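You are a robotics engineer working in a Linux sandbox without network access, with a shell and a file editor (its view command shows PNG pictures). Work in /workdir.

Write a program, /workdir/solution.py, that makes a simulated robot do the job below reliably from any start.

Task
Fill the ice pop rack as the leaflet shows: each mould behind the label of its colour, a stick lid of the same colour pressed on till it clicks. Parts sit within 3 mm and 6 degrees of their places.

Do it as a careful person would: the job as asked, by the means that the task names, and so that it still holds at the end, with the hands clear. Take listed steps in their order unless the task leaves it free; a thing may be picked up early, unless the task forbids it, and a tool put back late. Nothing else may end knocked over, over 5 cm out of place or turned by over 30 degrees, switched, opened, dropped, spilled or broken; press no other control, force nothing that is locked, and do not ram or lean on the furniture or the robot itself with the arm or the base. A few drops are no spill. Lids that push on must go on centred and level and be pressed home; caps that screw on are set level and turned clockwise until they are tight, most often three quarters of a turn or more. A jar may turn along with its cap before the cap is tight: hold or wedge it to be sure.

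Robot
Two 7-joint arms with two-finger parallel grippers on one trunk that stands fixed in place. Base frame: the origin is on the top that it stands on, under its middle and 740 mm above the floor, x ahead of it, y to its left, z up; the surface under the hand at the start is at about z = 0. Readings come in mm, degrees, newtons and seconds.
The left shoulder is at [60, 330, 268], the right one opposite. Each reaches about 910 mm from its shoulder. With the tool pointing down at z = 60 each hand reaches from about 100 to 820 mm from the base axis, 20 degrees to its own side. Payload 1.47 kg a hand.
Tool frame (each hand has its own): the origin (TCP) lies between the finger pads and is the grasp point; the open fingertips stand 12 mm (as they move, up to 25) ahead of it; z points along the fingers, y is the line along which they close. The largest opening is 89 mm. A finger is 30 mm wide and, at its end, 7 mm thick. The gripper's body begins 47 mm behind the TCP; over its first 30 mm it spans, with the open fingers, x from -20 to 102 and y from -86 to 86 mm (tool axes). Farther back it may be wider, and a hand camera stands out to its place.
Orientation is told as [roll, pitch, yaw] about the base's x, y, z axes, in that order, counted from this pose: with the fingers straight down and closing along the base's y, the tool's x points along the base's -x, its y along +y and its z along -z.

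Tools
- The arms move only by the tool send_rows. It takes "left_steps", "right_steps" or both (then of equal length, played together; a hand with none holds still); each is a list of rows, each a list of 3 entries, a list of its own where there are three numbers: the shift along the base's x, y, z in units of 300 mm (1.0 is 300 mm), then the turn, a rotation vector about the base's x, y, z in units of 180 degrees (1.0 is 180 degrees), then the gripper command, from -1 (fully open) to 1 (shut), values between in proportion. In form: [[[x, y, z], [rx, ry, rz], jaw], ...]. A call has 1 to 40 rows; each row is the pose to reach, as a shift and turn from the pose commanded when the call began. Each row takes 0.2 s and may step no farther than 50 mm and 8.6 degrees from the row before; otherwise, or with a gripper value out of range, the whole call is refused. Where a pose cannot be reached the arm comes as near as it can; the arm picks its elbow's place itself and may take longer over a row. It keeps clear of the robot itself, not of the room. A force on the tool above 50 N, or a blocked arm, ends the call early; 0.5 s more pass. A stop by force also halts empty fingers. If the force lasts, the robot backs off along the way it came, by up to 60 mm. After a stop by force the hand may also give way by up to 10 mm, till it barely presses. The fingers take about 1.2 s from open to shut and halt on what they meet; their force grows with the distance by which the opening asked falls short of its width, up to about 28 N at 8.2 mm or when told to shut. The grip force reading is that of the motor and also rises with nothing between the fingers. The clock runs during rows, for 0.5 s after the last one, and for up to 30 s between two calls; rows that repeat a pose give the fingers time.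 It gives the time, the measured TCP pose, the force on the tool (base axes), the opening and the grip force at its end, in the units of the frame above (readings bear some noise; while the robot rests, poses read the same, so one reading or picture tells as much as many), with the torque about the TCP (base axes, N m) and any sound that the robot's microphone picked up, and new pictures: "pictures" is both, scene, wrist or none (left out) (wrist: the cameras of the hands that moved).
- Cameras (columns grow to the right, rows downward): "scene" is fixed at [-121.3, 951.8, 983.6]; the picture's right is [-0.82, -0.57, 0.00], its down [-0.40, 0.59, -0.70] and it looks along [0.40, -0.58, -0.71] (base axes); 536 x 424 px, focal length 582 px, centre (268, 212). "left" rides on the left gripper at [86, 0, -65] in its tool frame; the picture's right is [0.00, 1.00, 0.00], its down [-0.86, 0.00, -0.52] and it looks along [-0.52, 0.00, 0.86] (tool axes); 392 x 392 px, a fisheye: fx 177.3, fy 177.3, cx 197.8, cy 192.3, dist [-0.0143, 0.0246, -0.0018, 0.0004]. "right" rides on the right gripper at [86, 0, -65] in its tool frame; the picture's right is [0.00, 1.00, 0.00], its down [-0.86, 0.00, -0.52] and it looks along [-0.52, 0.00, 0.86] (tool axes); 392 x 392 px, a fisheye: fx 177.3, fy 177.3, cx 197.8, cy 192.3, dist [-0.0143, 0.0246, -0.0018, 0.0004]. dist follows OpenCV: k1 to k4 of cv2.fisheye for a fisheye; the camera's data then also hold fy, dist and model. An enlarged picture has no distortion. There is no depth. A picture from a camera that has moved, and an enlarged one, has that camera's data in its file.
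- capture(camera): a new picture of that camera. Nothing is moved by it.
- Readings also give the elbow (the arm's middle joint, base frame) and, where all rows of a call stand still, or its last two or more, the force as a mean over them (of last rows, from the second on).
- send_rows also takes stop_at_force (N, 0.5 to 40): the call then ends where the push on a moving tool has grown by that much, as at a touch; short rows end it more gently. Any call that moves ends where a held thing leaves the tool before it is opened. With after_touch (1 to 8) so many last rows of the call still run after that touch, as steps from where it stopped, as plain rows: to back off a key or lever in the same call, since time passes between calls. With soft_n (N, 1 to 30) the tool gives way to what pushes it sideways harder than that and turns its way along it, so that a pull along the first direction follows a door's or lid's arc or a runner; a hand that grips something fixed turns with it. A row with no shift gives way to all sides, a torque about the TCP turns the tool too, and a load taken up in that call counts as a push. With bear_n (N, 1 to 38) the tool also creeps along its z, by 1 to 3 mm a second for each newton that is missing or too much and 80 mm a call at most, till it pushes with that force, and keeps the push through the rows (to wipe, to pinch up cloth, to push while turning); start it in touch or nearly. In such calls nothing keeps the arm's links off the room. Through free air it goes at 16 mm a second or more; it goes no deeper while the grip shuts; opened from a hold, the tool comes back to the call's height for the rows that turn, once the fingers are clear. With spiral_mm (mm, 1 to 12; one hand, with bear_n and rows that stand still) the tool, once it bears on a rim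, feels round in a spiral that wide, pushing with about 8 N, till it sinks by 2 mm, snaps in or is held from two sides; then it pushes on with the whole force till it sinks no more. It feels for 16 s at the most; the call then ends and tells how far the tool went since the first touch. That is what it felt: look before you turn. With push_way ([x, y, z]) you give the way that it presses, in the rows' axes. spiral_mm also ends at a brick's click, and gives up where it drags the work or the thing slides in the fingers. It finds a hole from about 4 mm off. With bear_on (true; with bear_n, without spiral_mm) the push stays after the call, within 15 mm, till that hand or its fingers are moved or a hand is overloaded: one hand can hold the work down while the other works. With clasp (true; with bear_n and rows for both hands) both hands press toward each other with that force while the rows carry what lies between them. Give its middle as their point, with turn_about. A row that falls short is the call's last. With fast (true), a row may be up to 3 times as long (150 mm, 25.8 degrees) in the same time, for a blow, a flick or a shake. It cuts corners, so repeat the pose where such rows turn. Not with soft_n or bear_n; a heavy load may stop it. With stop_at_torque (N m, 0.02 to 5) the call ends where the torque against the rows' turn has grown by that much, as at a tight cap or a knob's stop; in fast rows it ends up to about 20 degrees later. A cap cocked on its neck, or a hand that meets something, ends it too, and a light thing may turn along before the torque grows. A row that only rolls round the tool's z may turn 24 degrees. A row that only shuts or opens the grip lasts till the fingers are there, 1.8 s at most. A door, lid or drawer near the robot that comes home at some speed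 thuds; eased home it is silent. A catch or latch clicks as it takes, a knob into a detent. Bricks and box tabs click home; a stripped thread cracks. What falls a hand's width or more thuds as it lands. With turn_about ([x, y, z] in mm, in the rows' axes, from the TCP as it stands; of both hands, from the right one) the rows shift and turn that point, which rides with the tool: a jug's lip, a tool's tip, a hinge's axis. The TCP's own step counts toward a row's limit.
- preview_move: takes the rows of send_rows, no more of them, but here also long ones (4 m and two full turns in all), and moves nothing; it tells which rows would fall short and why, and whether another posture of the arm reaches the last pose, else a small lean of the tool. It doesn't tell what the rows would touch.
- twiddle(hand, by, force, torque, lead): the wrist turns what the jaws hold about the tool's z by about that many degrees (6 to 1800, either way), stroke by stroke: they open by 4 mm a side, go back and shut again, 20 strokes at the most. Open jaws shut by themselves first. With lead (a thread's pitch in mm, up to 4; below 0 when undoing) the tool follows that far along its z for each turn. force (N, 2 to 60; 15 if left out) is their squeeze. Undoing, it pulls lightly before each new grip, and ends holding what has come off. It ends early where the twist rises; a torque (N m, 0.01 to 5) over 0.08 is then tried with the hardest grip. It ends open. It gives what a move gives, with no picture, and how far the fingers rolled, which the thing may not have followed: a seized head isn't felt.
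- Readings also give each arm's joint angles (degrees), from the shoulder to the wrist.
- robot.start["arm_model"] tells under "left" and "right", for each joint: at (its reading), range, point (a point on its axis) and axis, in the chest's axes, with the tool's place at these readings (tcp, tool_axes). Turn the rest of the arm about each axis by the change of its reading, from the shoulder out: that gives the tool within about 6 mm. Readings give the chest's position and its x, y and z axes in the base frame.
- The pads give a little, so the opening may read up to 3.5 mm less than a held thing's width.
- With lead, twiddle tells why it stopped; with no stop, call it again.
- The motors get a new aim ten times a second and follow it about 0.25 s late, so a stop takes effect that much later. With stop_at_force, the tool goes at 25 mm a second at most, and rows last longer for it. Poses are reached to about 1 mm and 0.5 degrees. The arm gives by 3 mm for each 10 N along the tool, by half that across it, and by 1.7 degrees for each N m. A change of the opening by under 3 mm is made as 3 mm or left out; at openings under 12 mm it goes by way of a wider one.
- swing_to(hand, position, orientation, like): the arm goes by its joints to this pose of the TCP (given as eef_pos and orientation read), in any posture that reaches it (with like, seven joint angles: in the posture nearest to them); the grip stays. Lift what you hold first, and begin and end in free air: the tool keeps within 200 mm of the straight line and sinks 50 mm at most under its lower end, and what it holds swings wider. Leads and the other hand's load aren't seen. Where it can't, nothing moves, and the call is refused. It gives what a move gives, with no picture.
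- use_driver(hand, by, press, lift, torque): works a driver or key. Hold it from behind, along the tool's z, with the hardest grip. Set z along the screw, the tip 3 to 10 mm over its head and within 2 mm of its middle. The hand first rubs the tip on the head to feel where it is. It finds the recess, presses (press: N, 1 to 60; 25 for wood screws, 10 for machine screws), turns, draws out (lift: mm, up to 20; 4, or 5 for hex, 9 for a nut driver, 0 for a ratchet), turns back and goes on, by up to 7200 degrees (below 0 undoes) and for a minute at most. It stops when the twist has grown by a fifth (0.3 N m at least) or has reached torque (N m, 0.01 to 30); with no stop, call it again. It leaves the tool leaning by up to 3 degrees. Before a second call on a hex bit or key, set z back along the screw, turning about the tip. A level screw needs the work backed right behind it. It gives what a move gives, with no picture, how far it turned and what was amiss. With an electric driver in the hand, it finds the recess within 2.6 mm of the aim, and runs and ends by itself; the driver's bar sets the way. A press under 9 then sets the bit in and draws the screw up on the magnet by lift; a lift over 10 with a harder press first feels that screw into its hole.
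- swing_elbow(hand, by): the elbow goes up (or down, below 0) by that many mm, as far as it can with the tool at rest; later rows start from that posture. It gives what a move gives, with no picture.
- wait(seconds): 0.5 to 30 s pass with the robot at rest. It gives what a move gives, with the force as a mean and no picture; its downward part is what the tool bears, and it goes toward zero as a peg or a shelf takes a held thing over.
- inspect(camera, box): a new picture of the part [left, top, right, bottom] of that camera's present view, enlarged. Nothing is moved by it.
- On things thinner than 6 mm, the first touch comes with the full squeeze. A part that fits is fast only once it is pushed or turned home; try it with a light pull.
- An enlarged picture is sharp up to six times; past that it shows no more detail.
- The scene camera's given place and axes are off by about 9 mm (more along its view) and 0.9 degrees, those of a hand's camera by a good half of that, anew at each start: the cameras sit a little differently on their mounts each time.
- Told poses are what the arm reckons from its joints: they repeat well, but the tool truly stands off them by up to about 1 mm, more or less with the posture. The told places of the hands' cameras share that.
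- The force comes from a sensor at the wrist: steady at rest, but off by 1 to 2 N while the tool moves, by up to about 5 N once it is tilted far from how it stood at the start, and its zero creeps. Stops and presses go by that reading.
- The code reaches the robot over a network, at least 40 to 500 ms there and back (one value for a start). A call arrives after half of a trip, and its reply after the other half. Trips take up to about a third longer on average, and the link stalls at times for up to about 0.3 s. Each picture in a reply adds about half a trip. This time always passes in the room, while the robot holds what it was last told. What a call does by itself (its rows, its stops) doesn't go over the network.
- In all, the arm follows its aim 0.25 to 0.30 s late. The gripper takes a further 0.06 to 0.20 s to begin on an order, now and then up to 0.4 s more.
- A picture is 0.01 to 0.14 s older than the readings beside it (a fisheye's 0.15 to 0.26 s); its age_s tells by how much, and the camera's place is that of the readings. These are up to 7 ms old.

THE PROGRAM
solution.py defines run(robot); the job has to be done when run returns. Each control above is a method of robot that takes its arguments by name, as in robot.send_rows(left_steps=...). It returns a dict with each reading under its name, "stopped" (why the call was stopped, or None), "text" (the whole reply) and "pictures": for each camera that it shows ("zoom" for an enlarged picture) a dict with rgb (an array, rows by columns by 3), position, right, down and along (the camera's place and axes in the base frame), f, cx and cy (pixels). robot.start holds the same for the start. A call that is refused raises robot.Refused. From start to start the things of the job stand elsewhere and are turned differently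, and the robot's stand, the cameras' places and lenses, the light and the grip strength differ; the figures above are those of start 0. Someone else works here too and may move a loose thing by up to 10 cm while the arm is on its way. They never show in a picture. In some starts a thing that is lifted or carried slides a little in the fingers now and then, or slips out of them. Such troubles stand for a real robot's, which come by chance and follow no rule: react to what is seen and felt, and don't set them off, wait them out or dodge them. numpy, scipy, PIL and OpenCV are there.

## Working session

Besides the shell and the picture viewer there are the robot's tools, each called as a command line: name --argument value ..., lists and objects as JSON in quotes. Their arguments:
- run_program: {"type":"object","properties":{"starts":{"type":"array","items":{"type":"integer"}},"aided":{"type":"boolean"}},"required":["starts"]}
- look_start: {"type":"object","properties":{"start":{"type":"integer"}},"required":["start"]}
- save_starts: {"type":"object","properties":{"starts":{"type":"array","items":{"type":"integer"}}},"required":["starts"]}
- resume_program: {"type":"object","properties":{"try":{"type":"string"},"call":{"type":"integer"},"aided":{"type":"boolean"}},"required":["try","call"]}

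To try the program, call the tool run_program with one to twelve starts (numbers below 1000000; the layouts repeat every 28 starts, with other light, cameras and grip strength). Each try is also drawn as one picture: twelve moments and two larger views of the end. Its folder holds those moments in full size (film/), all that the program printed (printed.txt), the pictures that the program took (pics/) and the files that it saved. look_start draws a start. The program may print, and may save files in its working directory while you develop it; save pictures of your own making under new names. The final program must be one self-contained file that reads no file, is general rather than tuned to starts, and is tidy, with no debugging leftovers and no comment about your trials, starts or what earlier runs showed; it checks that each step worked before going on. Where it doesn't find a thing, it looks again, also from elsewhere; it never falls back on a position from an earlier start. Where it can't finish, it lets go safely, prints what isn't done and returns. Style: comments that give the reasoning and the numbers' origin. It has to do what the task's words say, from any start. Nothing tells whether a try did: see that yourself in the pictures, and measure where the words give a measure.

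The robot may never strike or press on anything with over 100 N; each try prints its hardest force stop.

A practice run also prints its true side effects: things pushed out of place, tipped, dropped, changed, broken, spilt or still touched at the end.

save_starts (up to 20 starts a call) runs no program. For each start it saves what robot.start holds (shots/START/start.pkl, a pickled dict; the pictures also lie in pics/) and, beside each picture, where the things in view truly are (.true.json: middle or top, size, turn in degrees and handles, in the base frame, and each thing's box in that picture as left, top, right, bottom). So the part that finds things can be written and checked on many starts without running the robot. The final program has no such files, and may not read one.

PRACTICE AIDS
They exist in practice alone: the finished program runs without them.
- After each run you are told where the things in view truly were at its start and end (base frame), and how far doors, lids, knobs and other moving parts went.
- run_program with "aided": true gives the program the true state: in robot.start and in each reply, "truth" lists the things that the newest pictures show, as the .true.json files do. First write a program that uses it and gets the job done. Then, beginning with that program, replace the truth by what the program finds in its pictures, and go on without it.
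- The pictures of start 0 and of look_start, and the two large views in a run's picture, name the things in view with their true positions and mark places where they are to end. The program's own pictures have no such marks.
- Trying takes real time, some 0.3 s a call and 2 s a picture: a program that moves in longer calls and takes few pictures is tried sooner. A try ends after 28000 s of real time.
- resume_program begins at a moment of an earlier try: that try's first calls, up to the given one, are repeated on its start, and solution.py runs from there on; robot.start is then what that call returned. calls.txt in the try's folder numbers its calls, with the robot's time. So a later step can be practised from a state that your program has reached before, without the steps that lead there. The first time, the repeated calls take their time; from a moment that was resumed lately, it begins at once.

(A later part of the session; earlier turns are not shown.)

```bash
cd /workdir && cat src/20_view.py src/30_rack.py
```

```text
# ---------------------------------------------------------------- pictures

def ring(radius, z=0.0, count=36):
    """Points of a level circle and the direction of the circle at each."""
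    a = np.linspace(0, 2 * np.pi, count, endpoint=False)
    return (np.c_[radius * np.cos(a), radius * np.sin(a), np.full(count, z)],
            np.c_[-np.sin(a), np.cos(a), np.zeros(count)])


def line(a, b, count):
    """Points between a and b, and the line's direction at each."""
    a, b = np.array(a, float), np.array(b, float)
    t = (np.arange(count)[:, None] + 0.5) / count
    return a + t * (b - a), np.tile((b - a) / np.linalg.norm(b - a), (count, 1))


def join(pieces):
    return np.vstack([p for p, _ in pieces]), np.vstack([t for _, t in pieces])


def box(x, y, z):
    """The eight corners of a box, from its three ranges."""
    return np.array([[a, b, c] for a in x for b in y for c in z], float)


def gripper_blocks(gap):
    """Convex pieces of the gripper in tool axes: per finger its pad and its
    knuckle, then the body. Sizes are from the robot's description and pictures."""
    tip, half, blocks = fingertip(gap), gap / 2, []
    for s in (-1, 1):
        def level(back, thick, wide=15.0, inner=0.0):
            return box([-wide, wide], [s * (half + inner), s * (half + thick)], [tip - back])
        blocks.append(np.vstack([level(0, 7), level(36, 15)]))
        blocks.append(np.vstack([level(36, 15), level(48, 27), level(62, 42), level(72, 42)]))
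    blocks.append(box([-24, 28], [-66, 66], [-54, -110]))
    return blocks


def pick_up(image, uv):
    """Values of an image between its pixels; NaN outside."""
    flat = np.nan_to_num(uv.reshape(-1, 2), nan=-9.0).astype(np.float32)
    count = len(flat)
    flat = np.resize(flat, (-(-count // 1024), 1024, 2))        # remap wants sides under 32768
    out = cv2.remap(image, flat, None, cv2.INTER_LINEAR,
                    borderMode=cv2.BORDER_CONSTANT, borderValue=(np.nan,) * 4)
    return out.reshape(-1, *image.shape[2:])[:count].reshape(*uv.shape[:-1], *image.shape[2:])


def smoothed(log_rgb):
    return cv2.GaussianBlur(log_rgb, (3, 3), 0.7)


def colour_maps(log_rgb):
    """One map per entry of COLOURS. Red and blue are taken relative to green and to
    the rack's bare metal; the limits lie midway between the parts' colours and the top's."""
    r, g, b = cv2.split(smoothed(log_rgb))
    red, blue = r - g, b - g
    return np.dstack([(abs(red) < 0.11) & (abs(blue) < 0.15), (red > 0.1) & (blue > 0.17), (red > 0.25) & (blue < -0.3)])


def edge_field(log_rgb, blur=1.0):
    """Per pixel the direction of the edge as a doubled angle (so that its sign
    doesn't count), with a length that levels off at 1 for any clear edge."""
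    smooth = cv2.GaussianBlur(log_rgb, (0, 0), blur)
    gx, gy = (cv2.Sobel(smooth, cv2.CV_32F, *d, scale=blur / 8) for d in ((1, 0), (0, 1)))
    xx, yy, xy = (gx * gx).sum(2), (gy * gy).sum(2), (gx * gy).sum(2)
    return np.nan_to_num(np.dstack([xx - yy, 2 * xy]) / (xx + yy + 0.04 ** 2)[..., None])


class View:
    """A picture from a hand's camera with the pose that the hand had."""

    def __init__(self, shot, hand):
        self.hand, self.tcp, self.axes = hand, hand.tcp, hand.axes
        self.focal = np.array([shot["f"], shot.get("fy", shot["f"])])
        self.centre = np.array([shot["cx"], shot["cy"]])
        self.dist = shot["dist"] if shot.get("model") == "fisheye" else None
        # Logarithms make edges and colours independent of how bright the light is;
        # the added 8 keeps the grain of dark pixels from counting as either.
        self.log = np.log(shot["rgb"].astype(np.float32) + 8.0)
        self.gap = hand.gap
        self.cache = {}

    def camera(self, mount=None):
        """Place and axes of the camera; mount is a shift (mm) and turn (degrees) of it."""
        mount = self.hand.mount if mount is None else mount
        axes = self.axes @ self.hand.camera_axes
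        place = self.tcp + self.axes @ self.hand.camera_at + axes @ mount[:3]
        return place, axes @ Rotation.from_rotvec(mount[3:], degrees=True).as_matrix()

    def project(self, points, mount=None):
        place, axes = self.camera(mount)
        q = (points - place) @ axes
        off = np.hypot(q[..., 0], q[..., 1]) + 1e-9
        angle = np.arctan2(off, q[..., 2])
        if self.dist is None:
            radius = np.tan(np.minimum(angle, 1.5))
        else:
            radius = angle * np.polyval([*self.dist[::-1], 1.0], angle ** 2)
        return self.centre + self.focal * q[..., :2] * (radius / off)[..., None]

    def normals(self, points, directions, mount=None):
        """Where outline points lie in the picture, and the outline's normal there."""
        uv = self.project(points, mount)
        along = self.project(points + 0.5 * directions, mount) - uv
        along /= np.linalg.norm(along, axis=-1, keepdims=True) + 1e-9
        return uv, along[..., ::-1] * [1, -1]

    def paint(self, blocks):
        """A mask of the pixels that these convex pieces cover."""
        mask = np.zeros(self.log.shape[:2], np.uint8)
        for corners in blocks:
            # Straight edges bend in a fisheye, so points between the corners are added.
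            between = (corners[:, None] + corners[None]).reshape(-1, 3) / 2 if len(corners) <= 16 else corners
            hull = cv2.convexHull(np.round(self.project(between) * 8).astype(np.int32))
            cv2.fillConvexPoly(mask, hull, 1, shift=3)
        return mask

    def layer(self, make):
        """make(logarithmic picture), with NaN on the gripper and outside the lens's circle."""
        key = (make, *self.hand.mount, *self.hand.white)
        if key not in self.cache:
            hidden = self.paint([self.tcp + b @ self.axes.T for b in gripper_blocks(self.gap)])
            if self.dist is not None:
                rows, columns = np.indices(hidden.shape)
                middle = np.array(hidden.shape) / 2
                hidden[np.hypot(rows - middle[0], columns - middle[1]) > 0.97 * middle[0]] = 1
            image = make(self.log - self.hand.white.astype(np.float32))
            self.cache[key] = np.where(hidden[..., None] > 0, np.nan, image).astype(np.float32)
        return self.cache[key]

    def sample(self, make, points):
        return pick_up(self.layer(make), self.project(points))

    def top_view(self, make, middle, half, z, pixel):
        """A layer as it lies on the level plane at z: rows along x, columns along y."""
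        xs, ys = (m + np.arange(-h, h + 1e-6, pixel) for m, h in zip(middle, half))
        return self.sample(make, np.stack(np.broadcast_arrays(xs[:, None], ys[None], z), -1)), xs, ys

    def edges_near(self, uv, normal, reach):
        """The clearest edge within reach pixels of each point, along its normal.
        Returns the edges' places, whether one was found, and whether the point is in view."""
        steps = np.arange(-reach - 0.5, reach + 0.51, 0.25)
        profile = pick_up(self.layer(smoothed), uv[:, None] + steps[None, :, None] * normal[:, None])
        # In square roots of the brightness an edge's steepest point is about its true place.
        profile = np.exp(profile / 2)
        profile /= profile.mean((1, 2), keepdims=True)
        slope = 2 * np.linalg.norm(profile[:, 4:] - profile[:, :-4], axis=2)
        seen = np.isfinite(slope).all(1)
        slope, steps = np.nan_to_num(slope), steps[2:-2]
        peak = np.zeros_like(slope)
        peak[:, 1:-1] = slope[:, 1:-1] * ((slope[:, 1:-1] >= slope[:, 2:]) & (slope[:, 1:-1] >= slope[:, :-2]))
        best = (peak * np.exp(-0.5 * (steps / reach) ** 2)).argmax(1)
        found = seen & (peak[np.arange(len(uv)), best] > 0.05)      # 5 % a pixel is above the grain
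        return uv + steps[best, None] * normal, found, seen


def fit_outline(views, outline, guess, spread, reaches, mount_of=lambda x: None):
    """Moves the numbers in guess, each known to about spread, till outline(x, view)
    lies on the pictures' edges. Returns them and, per view, the share of the
    outline in view that lies within a pixel of an edge."""
    x = guess = np.array(guess, float)
    for reach in reaches:
        targets = []
        for view in views:
            uv, normal = view.normals(*outline(x, view), mount_of(x))
            targets.append((view, normal, *view.edges_near(uv, normal, reach)))

        def misses(y):
            return [((view.project(outline(y, view)[0], mount_of(y)) - edge) * normal).sum(1)[found]
                    for view, normal, edge, found, _ in targets]

        x = least_squares(lambda y: np.concatenate([*misses(y), 0.5 * (y - guess) / spread]),
                          x, loss="cauchy", f_scale=max(0.5, reach / 4), max_nfev=12).x
    return x, [(np.abs(m) < 1.0).sum() / max(t[4].sum(), 12) for m, t in zip(misses(x), targets)]

# ---------------------------------------------------------------- the rack

def rack_point(rack, local):
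    """Base coordinates of points given in the rack's axes (x to its back, y to its left)."""
    return np.asarray(local, float) @ turn(rack[2]).T + [rack[0], rack[1], 0.0]


def rack_edges(holes=HOLES):
    """The top plate's rim and the given holes, in the rack's axes."""
    x, y = RACK_HALF
    corners = [(x, y, RACK_TOP), (-x, y, RACK_TOP), (-x, -y, RACK_TOP), (x, -y, RACK_TOP)]
    points, directions = ring(HOLE_RADIUS, RACK_TOP, 30)
    return join([line(corners[i - 1], corners[i], 24) for i in range(4)]
                + [(points + [*hole, 0.0], directions) for hole in holes])


def search_rack(view, middle, half, yaws, holes=HOLES, pixel=3.0):
    """The best match of the rack's edges in a top view: (score, x, y, yaw, z).
    Planes above and below the plate allow for a camera that isn't calibrated yet."""
    best = (0.0, *middle, 0.0, RACK_TOP)
    points, directions = rack_edges(holes)
    size = int(np.hypot(*RACK_HALF) / pixel) + 2
    for z in RACK_TOP + np.array([-14.0, -7.0, 0.0, 7.0, 14.0]):
        top, xs, ys = view.top_view(smoothed, middle, np.add(half, size * pixel), z, pixel)
        field = cv2.GaussianBlur(edge_field(top, 0.8), (0, 0), 0.7)
        for yaw in yaws:
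            cells = np.round(points @ turn(yaw).T / pixel).astype(int)[:, :2] + size
            angle = 2 * np.arctan2(*(directions @ turn(yaw).T)[:, 1::-1].T)
            kernel = np.zeros((2 * size + 1, 2 * size + 1, 2), np.float32)
            np.add.at(kernel, tuple(cells.T), np.c_[np.cos(angle), -np.sin(angle)] / len(points))
            score = cv2.matchTemplate(field, kernel, cv2.TM_CCORR)
            i, j = np.unravel_index(score.argmax(), score.shape)
            best = max(best, (float(score[i, j]), xs[i + size], ys[j + size], yaw, z))
    return best


def calibrate(hand, views, rack):
    """Finds the rack's place and the camera's true mount together: only the true
    mount puts the rack at one place in pictures from several sides and heights.
    Returns the rack's (x, y, yaw), or None if the pictures don't agree."""
    points, directions = rack_edges()
    holes = np.c_[HOLES, np.full(len(HOLES), RACK_TOP)]
    seen = []
    for view in views:
        score, x, y, yaw, z = search_rack(view, rack[:2], (30, 30), rack[2] + np.arange(-4, 4.1, 1))
        if score > 0.15:
            seen.append((view, view.project(rack_point((x, y, yaw), holes + [0, 0, z - RACK_TOP]))))
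    if len(seen) < 3:
        return None
    spread = np.array([30, 30, 10, 6, 6, 8, 0.6, 0.6, 0.6])     # the mount's stated uncertainty
    guess = np.r_[rack, hand.mount]
    guess = least_squares(
        lambda x: np.concatenate([(v.project(rack_point(x, holes), x[3:]) - uv).ravel() for v, uv in seen]
                                 + [2 * (x - guess) / spread]), guess, loss="cauchy", f_scale=2.0).x
    hand.mount = guess[3:]
    x, shares = fit_outline([v for v, _ in seen],
                            lambda x, view: (rack_point(x, points), directions @ turn(x[2]).T),
                            guess, spread, (4, 3, 2, 2), lambda x: x[3:])
    hand.mount = x[3:]
    if sorted(shares)[-3] < 0.6:
        return None
    # The bare plate is the camera's white.
    bare = rack_point(x, [(a, b, RACK_TOP) for a in (-70, 0, 70) for b in range(-110, 111, 10)])
    hand.white = hand.white + np.nanmedian([view.sample(smoothed, bare) for view in views], (0, 1))
    return x[:3]


def read_labels(views, rack):
    """The colours of the labels on the rack's front, from left to right, or None."""
    shares = []
    for _, y in HOLES[:3]:
        face = rack_point(rack, [(-RACK_HALF[0], y + dy, z) for dy in range(-26, 27, 2) for z in range(26, 44, 2)])
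        seen = np.vstack([view.sample(colour_maps, face) for view in views])
        shares.append(np.nansum(seen, 0) / max(np.isfinite(seen[:, 0]).sum(), 1))
    order = max(itertools.permutations(range(3)), key=lambda o: sum(s[c] for s, c in zip(shares, o)))
    # Lettering takes up to half of a label.
    return [COLOURS[c] for c in order] if all(s[c] > 0.25 for s, c in zip(shares, order)) else None
```

```bash
cd /workdir && cat src/40_parts.py src/45_fallen.py src/48_scene.py
```

```text
# ---------------------------------------------------------------- moulds and lids

class Part:
    """A mould or a lid. at is the middle of its rim or of its disc's top, axis
    points to its upper side, and yaw is the way that a lid's handle is wide.
    A stray part isn't known to stand on the top or in the drainer."""

    def __init__(self, kind, colour, at, axis=UP, stray=False):
        self.kind, self.colour, self.stray = kind, colour, stray
        self.at, self.axis = np.array(at, float), np.array(axis, float)
        self.yaw, self.mishaps = 0.0, 0

    def __str__(self):
        return f"the {self.colour} {self.kind}"

    def middle(self):
        return self.at - self.axis * BODY[self.kind][2] / 2

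    def tilt(self):
        return np.degrees(np.arccos(np.clip(self.axis[2], -1.0, 1.0)))

    def hull(self):
        """Points round the two ends of its body."""
        top, bottom, length = BODY[self.kind]
        across = np.linalg.svd(self.axis[None])[2][1:]
        circle = ring(1.0, count=18)[0][:, :2] @ across
        return self.at + np.vstack([(top + 2) * circle, (bottom + 2) * circle - length * self.axis])

    def columns(self):
        """Upright cylinders that cover the part, as (x, y, radius, top)."""
        level = np.hypot(*self.axis[:2])
        pieces = ([(0, 23.5), (15, 10), (30, 10), (-20, 5), (-45, 5)] if self.kind == "lid" else
                  [(0, 22), (-22, 21), (-44, 19), (-62, 18)])
        return [(*(self.at + h * self.axis)[:2], r, self.at[2] + h * self.axis[2] + r * level + (5 if h > 0 else 1))
                for h, r in pieces]


def unit(v):
    return v / (np.linalg.norm(v, axis=-1, keepdims=True) + 1e-9)


def depth_below(kind, axis):
    """How far a part with this axis reaches below its point at."""
    ends = ((0, 22), (-67, 17)) if kind == "mould" else ((-2, 23.5), (35, 0), (-STICK, 0))
    return np.max([r * np.hypot(axis[..., 0], axis[..., 1]) - h * axis[..., 2] for h, r in ends], 0)


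def bearings(at, axis, eye):
    """The eye's height along the axis and distance from it, and two directions
    across the axis: toward the eye, and to the side."""
    height = ((eye - at) * axis).sum(-1, keepdims=True)
    across = eye - at - height * axis
    return height, np.linalg.norm(across, axis=-1, keepdims=True) + 1e-6, unit(across), np.cross(axis, unit(across))


def outline_of(kind, at, axis, eye, count, swell=(0.0, 0.0)):
    """Points and directions of the edges of bodies, as seen from eye; the direction
    is NaN where the body hides the point. swell widens the outside and the mouth."""
    top, bottom, length = np.add(BODY[kind], [swell[0], swell[0], 0.0])
    at, axis = at[..., None, :], axis[..., None, :]
    height, away, near, side = bearings(at, axis, eye)
    # The wall turns out of sight at the angle whose cosine this is.
    limit = np.clip((top + (top - bottom) * height / length) / away, -1.0, 1.0)
    a = np.linspace(0, 2 * np.pi, count, endpoint=False)[:, None]
    out, along = np.cos(a) * near + np.sin(a) * side, np.cos(a) * side - np.sin(a) * near
    facing = np.cos(a) > limit
    pieces = [(at + bottom * out - length * axis, along, facing ^ (height < -length))]
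    if kind == "lid":
        pieces.append((at + top * out, along, facing ^ (height > 0)))
    else:
        # Where one looks into a mould, the edge of its dark mouth outshines the thin rim's.
        pieces.append((at + np.where(height > 0, MOUTH + swell[1], top) * out, along, facing | (height > 0)))
        t = np.linspace(0.1, 0.9, int(count * length / 250))[:, None]
        for s in (-1, 1):
            edge = limit * near + s * np.sqrt(1 - limit ** 2) * side
            slope = (bottom - top) * edge - length * axis
            pieces.append((at + top * edge + t * slope, unit(slope) + 0 * t, limit < 0.9))
    return (np.concatenate([p for p, _, _ in pieces], -2),
            np.concatenate([np.where(shown, d, np.nan) for _, d, shown in pieces], -2))


def colour_shares(views, kind, at, axis):
    """For each body, how much of it the pictures show in each of the COLOURS."""
    at, axis = at[..., None, :], axis[..., None, :]
    a = np.linspace(0, 2 * np.pi, 8, endpoint=False)[:, None]
    total, count = 0.0, 0
    for view in views:
        _, _, near, side = bearings(at, axis, view.camera()[0])
        # A ring just inside the top edge covers the body from whatever side it is seen.
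        depth = 0.0 if kind == "lid" else 7.0
        seen = view.sample(colour_maps, at + 17.0 * (np.cos(a) * near + np.sin(a) * side) - depth * axis)
        total, count = total + np.nansum(seen, -2), count + np.isfinite(seen).sum(-2)
    return total / np.maximum(count, 3)


def likeness(views, outline, fewest, edges=edge_field):
    """How well the pictures' edges run along each of the outlines that outline(eye)
    gives, from -1 to 1. With under fewest points a view in sight (or twice that in
    several views), an outline counts for less."""
    total, count = 0.0, 0
    for view in views:
        uv, normal = view.normals(*outline(view.camera()[0]))
        field = pick_up(view.layer(edges), uv)
        nx, ny = normal[..., 0], normal[..., 1]
        agree = field[..., 0] * (nx * nx - ny * ny) + field[..., 1] * 2 * nx * ny
        total, count = total + np.nansum(agree, -1), count + np.isfinite(agree).sum(-1)
    return total / np.maximum(count, fewest * min(len(views), 2))


def handle_outline(at, frames, eye, spacing=4.0):
    """Edges of the handles of lids whose axes (wide, thick, up) are the rows of frames."""
    eye = (frames @ (eye - at)[..., None])[..., 0]
    corners = [(w, 0.0, h) for w, h in HANDLE] + [(-w, 0.0, h) for w, h in HANDLE[::-1]]
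    points, directions = join([line(a, b, int(np.linalg.norm(np.subtract(a, b)) / spacing) + 1)
                               for a, b in zip(corners, corners[1:] + corners[:1])])
    # The near face shows all round; the far one only where the narrow side faces the eye.
    outward = directions[:, ::-1] * [1, 0, -1]
    facing = ((eye[..., None, :] - points) * outward).sum(-1, keepdims=True) > 0
    near = np.sign(eye[..., None, 1:2]) * [0.0, HANDLE_THICK / 2, 0.0]
    directions = directions @ frames
    return (at[..., None, :] + np.concatenate([points + near, points - near], -2) @ frames,
            np.concatenate([directions, np.where(facing, directions, np.nan)], -2))


def find_handle(views, lid):
    """Sets the way that the handle of a fairly upright lid is wide, and returns how clearly it shows."""
    yaws = np.arange(0.0, 180.0, 3.0)
    tip = Rotation.from_rotvec(np.cross(UP, lid.axis)).as_matrix()
    frames = np.array([(tip @ turn(yaw)).T for yaw in yaws])
    scores = likeness(views, lambda eye: handle_outline(lid.at, frames, eye), 15)
    lid.yaw = yaws[sum(np.roll(scores, k) * (4 - abs(k)) for k in range(-3, 4)).argmax()]
    return scores.max()


def search_parts(views, kind, at, axis, least=0.4):
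    """The parts that the pictures show among these tried poses: (score, part), best first."""
    at, axis = (v.reshape(-1, 3) for v in np.broadcast_arrays(at, axis))
    shares = colour_shares(views, kind, at, axis)
    coloured = shares.max(1) > 0.6
    at, axis, shares = at[coloured], axis[coloured], shares[coloured]
    scores = np.zeros(len(at))
    for i in range(0, len(at), 4000):
        some = slice(i, i + 4000)
        scores[some] = likeness(views, lambda eye: outline_of(kind, at[some], axis[some], eye, 20), 14)
    middles, found = at - axis * BODY[kind][2] / 2, []
    while len(scores) and scores.max() > least:
        i = scores.argmax()
        found.append((scores[i], Part(kind, COLOURS[shares[i].argmax()], at[i], axis[i])))
        scores[np.linalg.norm(middles - middles[i], axis=1) < 34] = 0.0     # no room for a second one
    return found


def fit_part(views, part, shift, tilt, axes=np.eye(3)):
    """Refines a part's pose, which is known to shift (mm) and tilt (degrees) along
    and about these axes. Returns the share of its outline that lies on edges."""
    def posed(x):
        return part.at + axes @ x[:3], Rotation.from_rotvec(axes @ x[3:6], degrees=True).apply(part.axis)

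    # Blur makes bright things look wider and dark ones narrower, by about a
    # pixel. So the size is left free, and doesn't pass for distance.
    x, shares = fit_outline(views, lambda x, view: outline_of(part.kind, *posed(x), view.camera()[0], 48, x[6:]),
                            np.zeros(8), np.r_[shift, tilt, 0.5, 0.5], (3, 2, 2))
    part.at, part.axis = posed(x)
    return max(shares)


def level_grid(middle, half, z, pitch=3.0):
    xs, ys = (m + np.arange(-h, h + 1e-6, pitch) for m, h in zip(middle, half))
    return np.stack(np.broadcast_arrays(xs[:, None], ys[None], z), -1).reshape(-1, 3)

# ---------------------------------------------------------------- parts in any pose

def coarse_edges(log_rgb):
    return edge_field(log_rgb, 2.2)


def lid_ends(at, frames, eye):
    """The edges of the handles, plugs and sticks of lids, as far as they show."""
    stick = [(w * STICK_HALF, 0.0, -h) for w, h in ((1, PLUG[1]), (1, STICK), (-1, STICK), (-1, PLUG[1]))]
    local, along = join([line(a, b, count) for a, b, count in zip(stick, stick[1:], (6, 2, 6))] + [ring(PLUG[0], -PLUG[1], 10)])
    points, directions = (np.concatenate(pair, 1) for pair in zip(
        handle_outline(at, frames, eye, 9.0), (at[:, None] + local @ frames, along @ frames)))
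    # The disc hides a point if the ray to it crosses the disc's plane within the rim.
    axis, out = frames[:, None, 2], points - at[:, None]
    height = (out * axis).sum(-1, keepdims=True)
    share = height / (height - ((eye - at)[:, None] * axis).sum(-1, keepdims=True))
    hidden = (abs(share - 0.5) < 0.5) & (np.linalg.norm(out + share * (eye - points), axis=-1, keepdims=True) < 25)
    # An end that points steeply down is in a hole.
    return points, np.where(hidden | (np.sign(height) * axis[..., 2:] < -0.85), np.nan, directions)


def coloured(views, colour, points):
    """For each point, the share of the pictures that show this colour there."""
    seen = np.array([view.sample(colour_maps, points)[..., COLOURS.index(colour)] for view in views])
    return np.nansum(seen, 0) / np.maximum(np.isfinite(seen).sum(0), 2)


def pose_scores(views, kind, colour, at, frames, edges):
    """How well the pictures show a part at each of these poses, from 0 to 1. The rows
    of a frame are the ways that a handle is wide and thick, and the part's axis."""
    axis = frames[:, 2]
    score = np.maximum(likeness(views, lambda eye: outline_of(kind, at, axis, eye, 16), 14 if kind == "lid" else 20, edges), 0)
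    if kind == "lid":
        score = np.sqrt(score * np.maximum(likeness(views, lambda eye: lid_ends(at, frames, eye), 14, edges), 0))
    else:
        score *= 0.82               # its plainer outline scores that much higher, rightly or by chance
    heights = np.array((30, 18, -3) if kind == "lid" else (-6, -16, -26, -50))
    return score * np.minimum(1.0, coloured(views, colour, at[:, None] + heights[:, None] * axis[:, None]).mean(1) + 0.15)


def best_spread(middles, frames, scores, count):
    """Indices of count good scores that are spread out: a third of them at most
    lie in any one 40 mm cell, and a fifteenth also have much the same axis."""
    order = np.argsort(-scores)[:60 * count]
    order = order[scores[order] > 0]
    for way, most in ((1.5, count / 15), (0.0, count / 3)):
        cells = np.c_[middles[order] // 40, np.round(way * frames[order, 2])] @ 30.0 ** np.arange(6)
        rank = np.zeros(len(order))
        for cell in set(cells):
            rank[cells == cell] = np.arange((cells == cell).sum())
        order = order[rank < most]
    return order[:count]


def search_any_pose(views, kind, colour, spots, vacant):
    """Finds parts that lie anyhow with their middles near spots: (score, part), best
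    first. All axes are tried on blurred edges, and the best poses are then refined
    by small random changes. vacant(points) tells where nothing else is."""
    to_top = BODY[kind][2] / 2

    def rate(middles, frames, edges):
        at, scores = middles + to_top * frames[:, 2], np.zeros(len(middles))
        some = np.flatnonzero(at[:, 2] - depth_below(kind, frames[:, 2]) > -5)
        for i in range(0, len(some), 4000):
            few = some[i:i + 4000]
            scores[few] = pose_scores(views, kind, colour, at[few], frames[few], edges)
        return scores

    spots = spots[coloured(views, colour, spots) > 0.6]
    # Axes about 23 degrees apart, and a lid with its flat side level or upright.
    frames = np.array([(turn(yaw, tilt) @ turn(roll)).T for roll in ((0, 90) if kind == "lid" else (0,))
                       for tilt in np.arange(0, 181, 22.5)
                       for yaw in np.linspace(0, 360, max(4, int(15 * np.sin(np.radians(tilt)))), endpoint=False)])
    scores = np.concatenate([rate(spots, np.tile(frame, (len(spots), 1, 1)), coarse_edges) for frame in frames])
    middles, frames = np.tile(spots, (len(frames), 1)), np.repeat(frames, len(spots), 0)
    best = best_spread(middles, frames, scores, 600)
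    middles, frames = middles[best], frames[best]
    random = np.random.default_rng(0)
    for step, keep in ((3, 400), (2.5, 300), (2, 200), (1.5, 150), (1.5, 90), (1, 60), (1, 45), (0.6, 45), (0.4, 45)):
        if not len(middles):
            return []
        # Each pose is tried against 19 near ones; a turn of 3 degrees moves a rim by about 1 mm.
        change = random.normal(0.0, step, (len(middles), 20, 6)) * (np.arange(20) > 0)[:, None]
        middles = (middles[:, None] + change[..., :3]).reshape(-1, 3)
        spin = Rotation.from_rotvec(change[..., 3:].reshape(-1, 3) * [3, 3, 8], degrees=True).as_matrix()
        frames = spin @ np.repeat(frames, 20, 0)
        probes = middles[:, None] + np.vstack([np.zeros(3), ring(BODY[kind][0], to_top, 8)[0]]) @ frames
        scores = rate(middles, frames, coarse_edges if step > 2 else edge_field)
        # One point of a rim may dip into a mould's mouth.
        scores *= vacant(probes.reshape(-1, 3)).reshape(len(middles), -1) @ np.r_[2, np.ones(8)] >= 9
        best = scores.reshape(-1, 20).argmax(1) + np.arange(0, len(scores), 20)
        best = best[best_spread(middles[best], frames[best], scores[best], keep)]
        middles, frames, scores = middles[best], frames[best], scores[best]
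    return [(scores[i], Part(kind, colour, middles[i] + to_top * frames[i, 2], frames[i, 2], stray=True))
            for i in range(len(middles)) if (np.linalg.norm(middles[:i] - middles[i], axis=1) > 25).all()]

# ---------------------------------------------------------------- what stands where

class Scene:
    """What is known of the things on the top."""

    def __init__(self, hands):
        self.rack = self.labels = None
        self.drainer, self.drainer_holes = [], np.zeros((0, 2))     # its box and holes, once they are known
        self.loose = []                                 # parts that are still to be placed
        self.placed = {"mould": set(), "lid": set()}    # numbers of the holes
        # The robot's trunk and the columns of its arms, as (x, y, radius, top).
        self.robot = [(0.0, 0.0, 60.0, 1000.0)] + [(*hand.shoulder, 60.0, 150.0) for hand in hands]

    def home(self, kind, number):
        return rack_point(self.rack, [*HOLES[number], HOME[kind]])

    def parts(self):
        return self.loose + [Part(kind, self.labels[n % 3], self.home(kind, n))
                             for kind, numbers in self.placed.items() for n in numbers]

    def free_holes(self):
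        return [hole for n, hole in enumerate(HOLES) if n not in self.placed["mould"]]

    def columns(self, without=None):
        return np.array(self.robot + [c for part in self.parts() if part is not without for c in part.columns()])

    def note_drainer(self):
        """The drainer reaches 36 mm beyond the lids that stand in it."""
        lids = np.array([part.at[:2] for part in self.loose if part.kind == "lid"], np.float32)
        if len(lids) >= 3:
            self.drainer_holes = lids[np.linalg.norm(lids - np.median(lids, 0), axis=1) < 150]
            middle, size, yaw = cv2.minAreaRect(self.drainer_holes)
            self.drainer = [((*middle, yaw), np.array(size) / 2 + 36.0, STANDING["lid"] - BODY["lid"][2])]

    def box_distances(self, points):
        """For the rack and the drainer, how far each point is beside it and above it."""
        for place, half, top in [(self.rack, RACK_HALF, RACK_TOP), *self.drainer]:
            beside = abs((points[..., :2] - place[:2]) @ turn(place[2])[:2, :2]) - half
            yield np.maximum(beside[..., 0], beside[..., 1]), points[..., 2] - top

    def room(self, points, columns, steep=1.0):
        """How far each point is from the top and from the things on it, which count
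        as solid down to it. Distances upward are multiplied by steep."""
        beside = np.linalg.norm(points[:, None, :2] - columns[:, :2], axis=2) - columns[:, 2]
        return np.min([steep * points[:, 2], np.maximum(beside, steep * (points[:, 2:] - columns[:, 3])).min(1),
                       *(np.maximum(beside, steep * above) for beside, above in self.box_distances(points))], 0)

    def clearance(self, p, points, columns):
        """How far these points of the tool stay from everything, with the hand at p."""
        at = p[:3] + points @ axes_of(p).T
        # The leaflet stands somewhere behind the rack and the part, and leans
        # back at 54 degrees; it is taken to be as near as it could be.
        foot = max(self.rack[0] + RACK_HALF[0] + 15, p[0] + 30)
        leaflet = (foot - at[:, 0]) * np.sin(np.radians(54)) + at[:, 2] * np.cos(np.radians(54))
        # Heights are known better than places, so 6 mm above a thing do as well as 12 beside it.
        return min(self.room(at - 2 * UP, columns, 3.0).min(), leaflet.min())

    def track_rack(self, views, held=None):
        """Keeps the rack's place up to date; pictures from near by also take out
        the arm's own error at that spot. Returns whether the rack is there."""
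        pieces = [rack_edges(self.free_holes())]
        for n in self.placed["mould"]:
            points, directions = (ring(BODY["lid"][0] - 0.5, HOME["lid"] - 2) if n in self.placed["lid"]
                                  else ring(MOUTH, HOME["mould"]))
            pieces.append((points + [*HOLES[n], 0.0], directions))
        points, directions = join(pieces)
        if held:
            view = views[0]
            cover = view.paint([view.tcp + held.hull() @ view.axes.T]).astype(np.float32)
            shown = pick_up(cover, view.project(rack_point(self.rack, points))) == 0
            points, directions = points[shown], directions[shown]
        rack, shares = fit_outline(views, lambda x, view: (rack_point(x, points), directions @ turn(x[2]).T),
                                   self.rack, np.array([3.0, 3.0, 1.0]), (4, 2, 2))
        NOTE("rack", np.round(rack, 1).tolist(), np.round(shares, 2))
        if max(shares) > 0.4:
            self.rack = rack
        return max(shares) > 0.4

    def in_place(self, views, kind, number):
        """Whether the pictures show a part of the label's colour within 3 mm of its place in this hole."""
        home, body = self.home(kind, number), "seated" if kind == "mould" else kind
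        for score, part in search_parts(views, body, level_grid(home[:2], (4, 4), home[2], 2.0), UP, 0.3)[:1]:
            share = fit_part(views, part, (2, 2, 2 if len(views) > 1 else 0.01), (0.01,) * 3)
            NOTE("in place", kind, number, len(views), part.colour, round(score, 2), round(share, 2), np.round(part.at - home, 1))
            return part.colour == self.labels[number % 3] and share > 0.6 and (abs(part.at - home) < 3.0).all()
        NOTE("in place", kind, number, len(views), "nothing")
        return False

    def standing(self, views, middle, half):
        """The parts that the pictures show standing on the top or in the drainer.
        Those that are known by now are added to the loose ones."""
        rated = []
        for kind, height in STANDING.items():
            grid = level_grid(middle, half, height)
            grid = grid[next(self.box_distances(grid))[0] > 12]
            for x, y, radius, _ in self.robot:
                grid = grid[np.linalg.norm(grid[:, :2] - [x, y], axis=1) > radius + 30]
            for score, part in search_parts(views, kind, grid, UP, 0.55):
                share = fit_part(views, part, (3, 3, 0.01), (0.01,) * 3)
                # A mouth and a disc are circles of much the same size; the handle tells them apart.
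                handle = find_handle(views, part) if kind == "lid" else 0.25
                if share > 0.7 and handle > 0.12:
                    rated.append((score + handle, part))
                    NOTE("  seen", kind, part.colour, np.round(part.at, 1), round(score, 2), round(share, 2), round(handle, 2))
        seen = [part for score, part in rated
                if all(score >= other or np.linalg.norm(part.at - rival.at) > 30 for other, rival in rated)]
        self.loose += [part for part in seen if all(np.linalg.norm(part.at - known.at) > 30 for known in self.loose)]
        return seen

    def strays(self, views, kind, colour, middle, half, without=None):
        """Parts in any pose, other than the known ones, that the pictures show: (score, part), best first."""
        columns = self.columns(without)
        holes = np.vstack([rack_point(self.rack, np.c_[HOLES, np.zeros(6)])[:, :2], self.drainer_holes])
        holes = holes[np.linalg.norm(holes[:, None] - columns[:, :2], axis=2).min(1) > 5]

        def vacant(points):
            # 5 mm allow for the errors of the fit.
            return (self.room(points, columns) > -5) | (np.linalg.norm(points[:, None, :2] - holes, axis=2) < HOLE_RADIUS).any(1)

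        # A part at rest has its middle within 40 mm of what bears it.
        spots = np.vstack([level_grid(middle, (half, half), z, 7.0) for z in np.arange(19.0, 125.0, 7.0)])
        found = search_any_pose(views, kind, colour, spots[vacant(spots) & (self.room(spots, columns) < 40)], vacant)
        if kind == "mould":
            # One that has dropped into a hole shows only its upper end.
            rims = rack_point(self.rack, np.c_[self.free_holes(), np.full(len(self.free_holes()), HOME[kind])])
            found = [(score, Part(kind, colour, part.at, stray=True)) for score, part in search_parts(views, "seated", rims, UP, 0.6)
                     if part.colour == colour and (abs(part.at[:2] - middle) < half).all()] + found
        found = [(score, part) for score, part in found if all(
            np.linalg.norm(part.middle() - known.middle()) > 22 for known in self.parts() if known.kind == kind and known is not without)]
        NOTE("strays", kind, colour, np.round(middle), [(round(s, 2), np.round(p.at).tolist(), round(p.tilt())) for s, p in found[:3]])
        return found


# ---------------------------------------------------------------- ways to hold a part

OPENING = {"mould": 60.0, "lid": 32.0}          # about 8 and 12 mm to spare on each side
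# What the opening reads on a mould's body, and on anything from a lid's stick to its handle's width.
HOLDING = {"mould": (33.0, 46.0), "lid": (0.8, 20.0)}
# The tilts at which a part rests on the top: a mould standing or lying, and a lid
# on its rim and either the stick's or the handle's end.
RESTING = {"mould": (0.0, 86.0), "lid": (66.0, 117.0)}


def gripper_points(kind):
    """Points all over the open and the closed gripper, its camera and the wrist, in tool axes."""
    blocks = gripper_blocks(OPENING[kind])[:-1] + gripper_blocks(np.mean(HOLDING[kind]))[:-1] + [
        box([-22, 22], [-50, 50], [-50, -80]), box([-42, 42], [-55, 55], [-110, -170]),
        box([-55, 55], [-55, 55], [-200, -300]), box([70, 104], [-16, 16], [-58, -92])]
    return np.unique(np.vstack([(b[:, None] + b[None]).reshape(-1, 3) / 2 for b in blocks]), axis=0)


def grasp_yaws(hand, part):
    """The yaws at which the fingers can close on a part, as (cost, yaw)."""
    if part.kind == "lid" and part.tilt() < 30:
        # The pads take the handle's faces. They turn a lid that is up to 20 degrees off.
        yaw = 90 * hand.side + wrap(part.yaw - 90, 180)
        return [(2 * abs(off) + abs(half) / 2, yaw + half + off) for half in (-180, 0, 180) for off in (-12, 0, 12)]
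    # Otherwise they close across the axis, give or take 15 degrees. For an
    # upright mould that is any yaw, and the one for the rack is handiest.
    yaws = np.degrees(np.arctan2(part.axis[1], part.axis[0])) + np.arange(-540, 541, 15)
    skews = [(abs(part.axis @ turn(yaw)[:, 1]), yaw) for yaw in yaws if abs(yaw - hand.easy_yaw(part.at)) < 140]
    return [(100 * skew + abs(yaw - 90 * hand.side) / 10, yaw) for skew, yaw in skews if skew < 0.27]


def grasps(hand, part):
    """Ways to take a part, as (cost, pose). The best have the fingers along its axis,
    since it can then be put upright without a lean."""
    options, disc = [], part.hull()
    for (cost, yaw), lean in itertools.product(grasp_yaws(hand, part), range(-40, 56, 5)):
        axes = axes_of(pose(part.at, yaw, lean))
        askew = np.arccos(np.clip(-part.axis @ axes[:, 2], -1.0, 1.0))
        # A hold is the height on the axis that comes between the pads, and how far the fingertips reach past it.
        if part.kind == "mould":
            # At its rim, or the more it lies across the fingers, the nearer its middle.
            holds = [(-22 * (1 - np.cos(askew)), reach) for reach in (17.8, 12.0, 7.0)]
        else:
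            # By the handle or the stick, with the 30 mm wide fingers 3 mm clear of the disc.
            holds = []
            for height in (20.0, 27.0, -34.0, -42.0):
                x, _, z = ((disc - part.at - height * part.axis) @ axes).T
                deepest = min([20.0, *z[abs(x) < 18]]) - 3
                holds += [(height, reach) for reach in {deepest, min(deepest, 7.0)} if reach >= 5]
        for height, reach in holds:
            at = part.at + height * part.axis - (fingertip(np.mean(HOLDING[part.kind])) - reach) * axes[:, 2]
            if askew < 0.75 or part.tilt() > 30:
                options.append((cost + abs(lean) + 2 * np.degrees(askew) + 2 * (18 - reach) + abs(height) / 2, pose(at, yaw, lean)))
    return options


def lean_for(held):
    """The hand's lean that puts a held part upright."""
    return np.degrees(np.arctan2(held.axis[0], -held.axis[2]))


def pose_for(held, at, yaw, lean=None):
    """The hand's pose that holds a part at this point; upright, unless a lean is given."""
    p = pose(at, yaw, lean_for(held) if lean is None else lean)
    return shifted(p, -axes_of(p) @ held.at)


def track_held(hand, held):
    """Measures how a held part has slid down or swung between the pads."""
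    view, level = hand.view, turn(hand.aim[3])
    swings = np.arange(-24.0, 25.0, 3.0) if held.kind == "mould" else np.zeros(1)
    tried = [(slide, swing) for slide in np.arange(-6.0, 25.0, 1.5) for swing in swings]
    frames = np.array([view.axes @ turn(0, swing) for _, swing in tried])
    at = view.tcp + frames @ held.at - np.outer([slide for slide, _ in tried], UP)
    axis = frames @ held.axis
    scores = likeness([view], lambda eye: outline_of(held.kind, at, axis, eye, 28), 8)
    scores *= colour_shares([view], held.kind, at, axis)[:, COLOURS.index(held.colour)] > 0.5
    best = (scores - 0.005 * np.linalg.norm(tried, axis=1)).argmax()
    part = Part(held.kind, held.colour, at[best], axis[best])
    share = fit_part([view], part, (0.3, 0.3, 4), (0.01, 3 if held.kind == "mould" else 0.01, 0.01), level)
    NOTE("held", np.array(tried[best]), round(scores[best], 2), round(share, 2), np.round((part.at - view.tcp) @ view.axes, 1), np.round(part.axis @ view.axes, 2))
    if scores[best] > 0.35 and share > 0.55:
        in_hand = as_held(view, part)
        held.at, held.axis = in_hand.at, in_hand.axis


def as_held(tool, part):
    """The part in the tool's axes; the fingers centre it between them."""
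    return Part(part.kind, part.colour, (part.at - tool.tcp) @ tool.axes * [1, 0, 1], unit(part.axis @ tool.axes * [1, 0, 1]))
```

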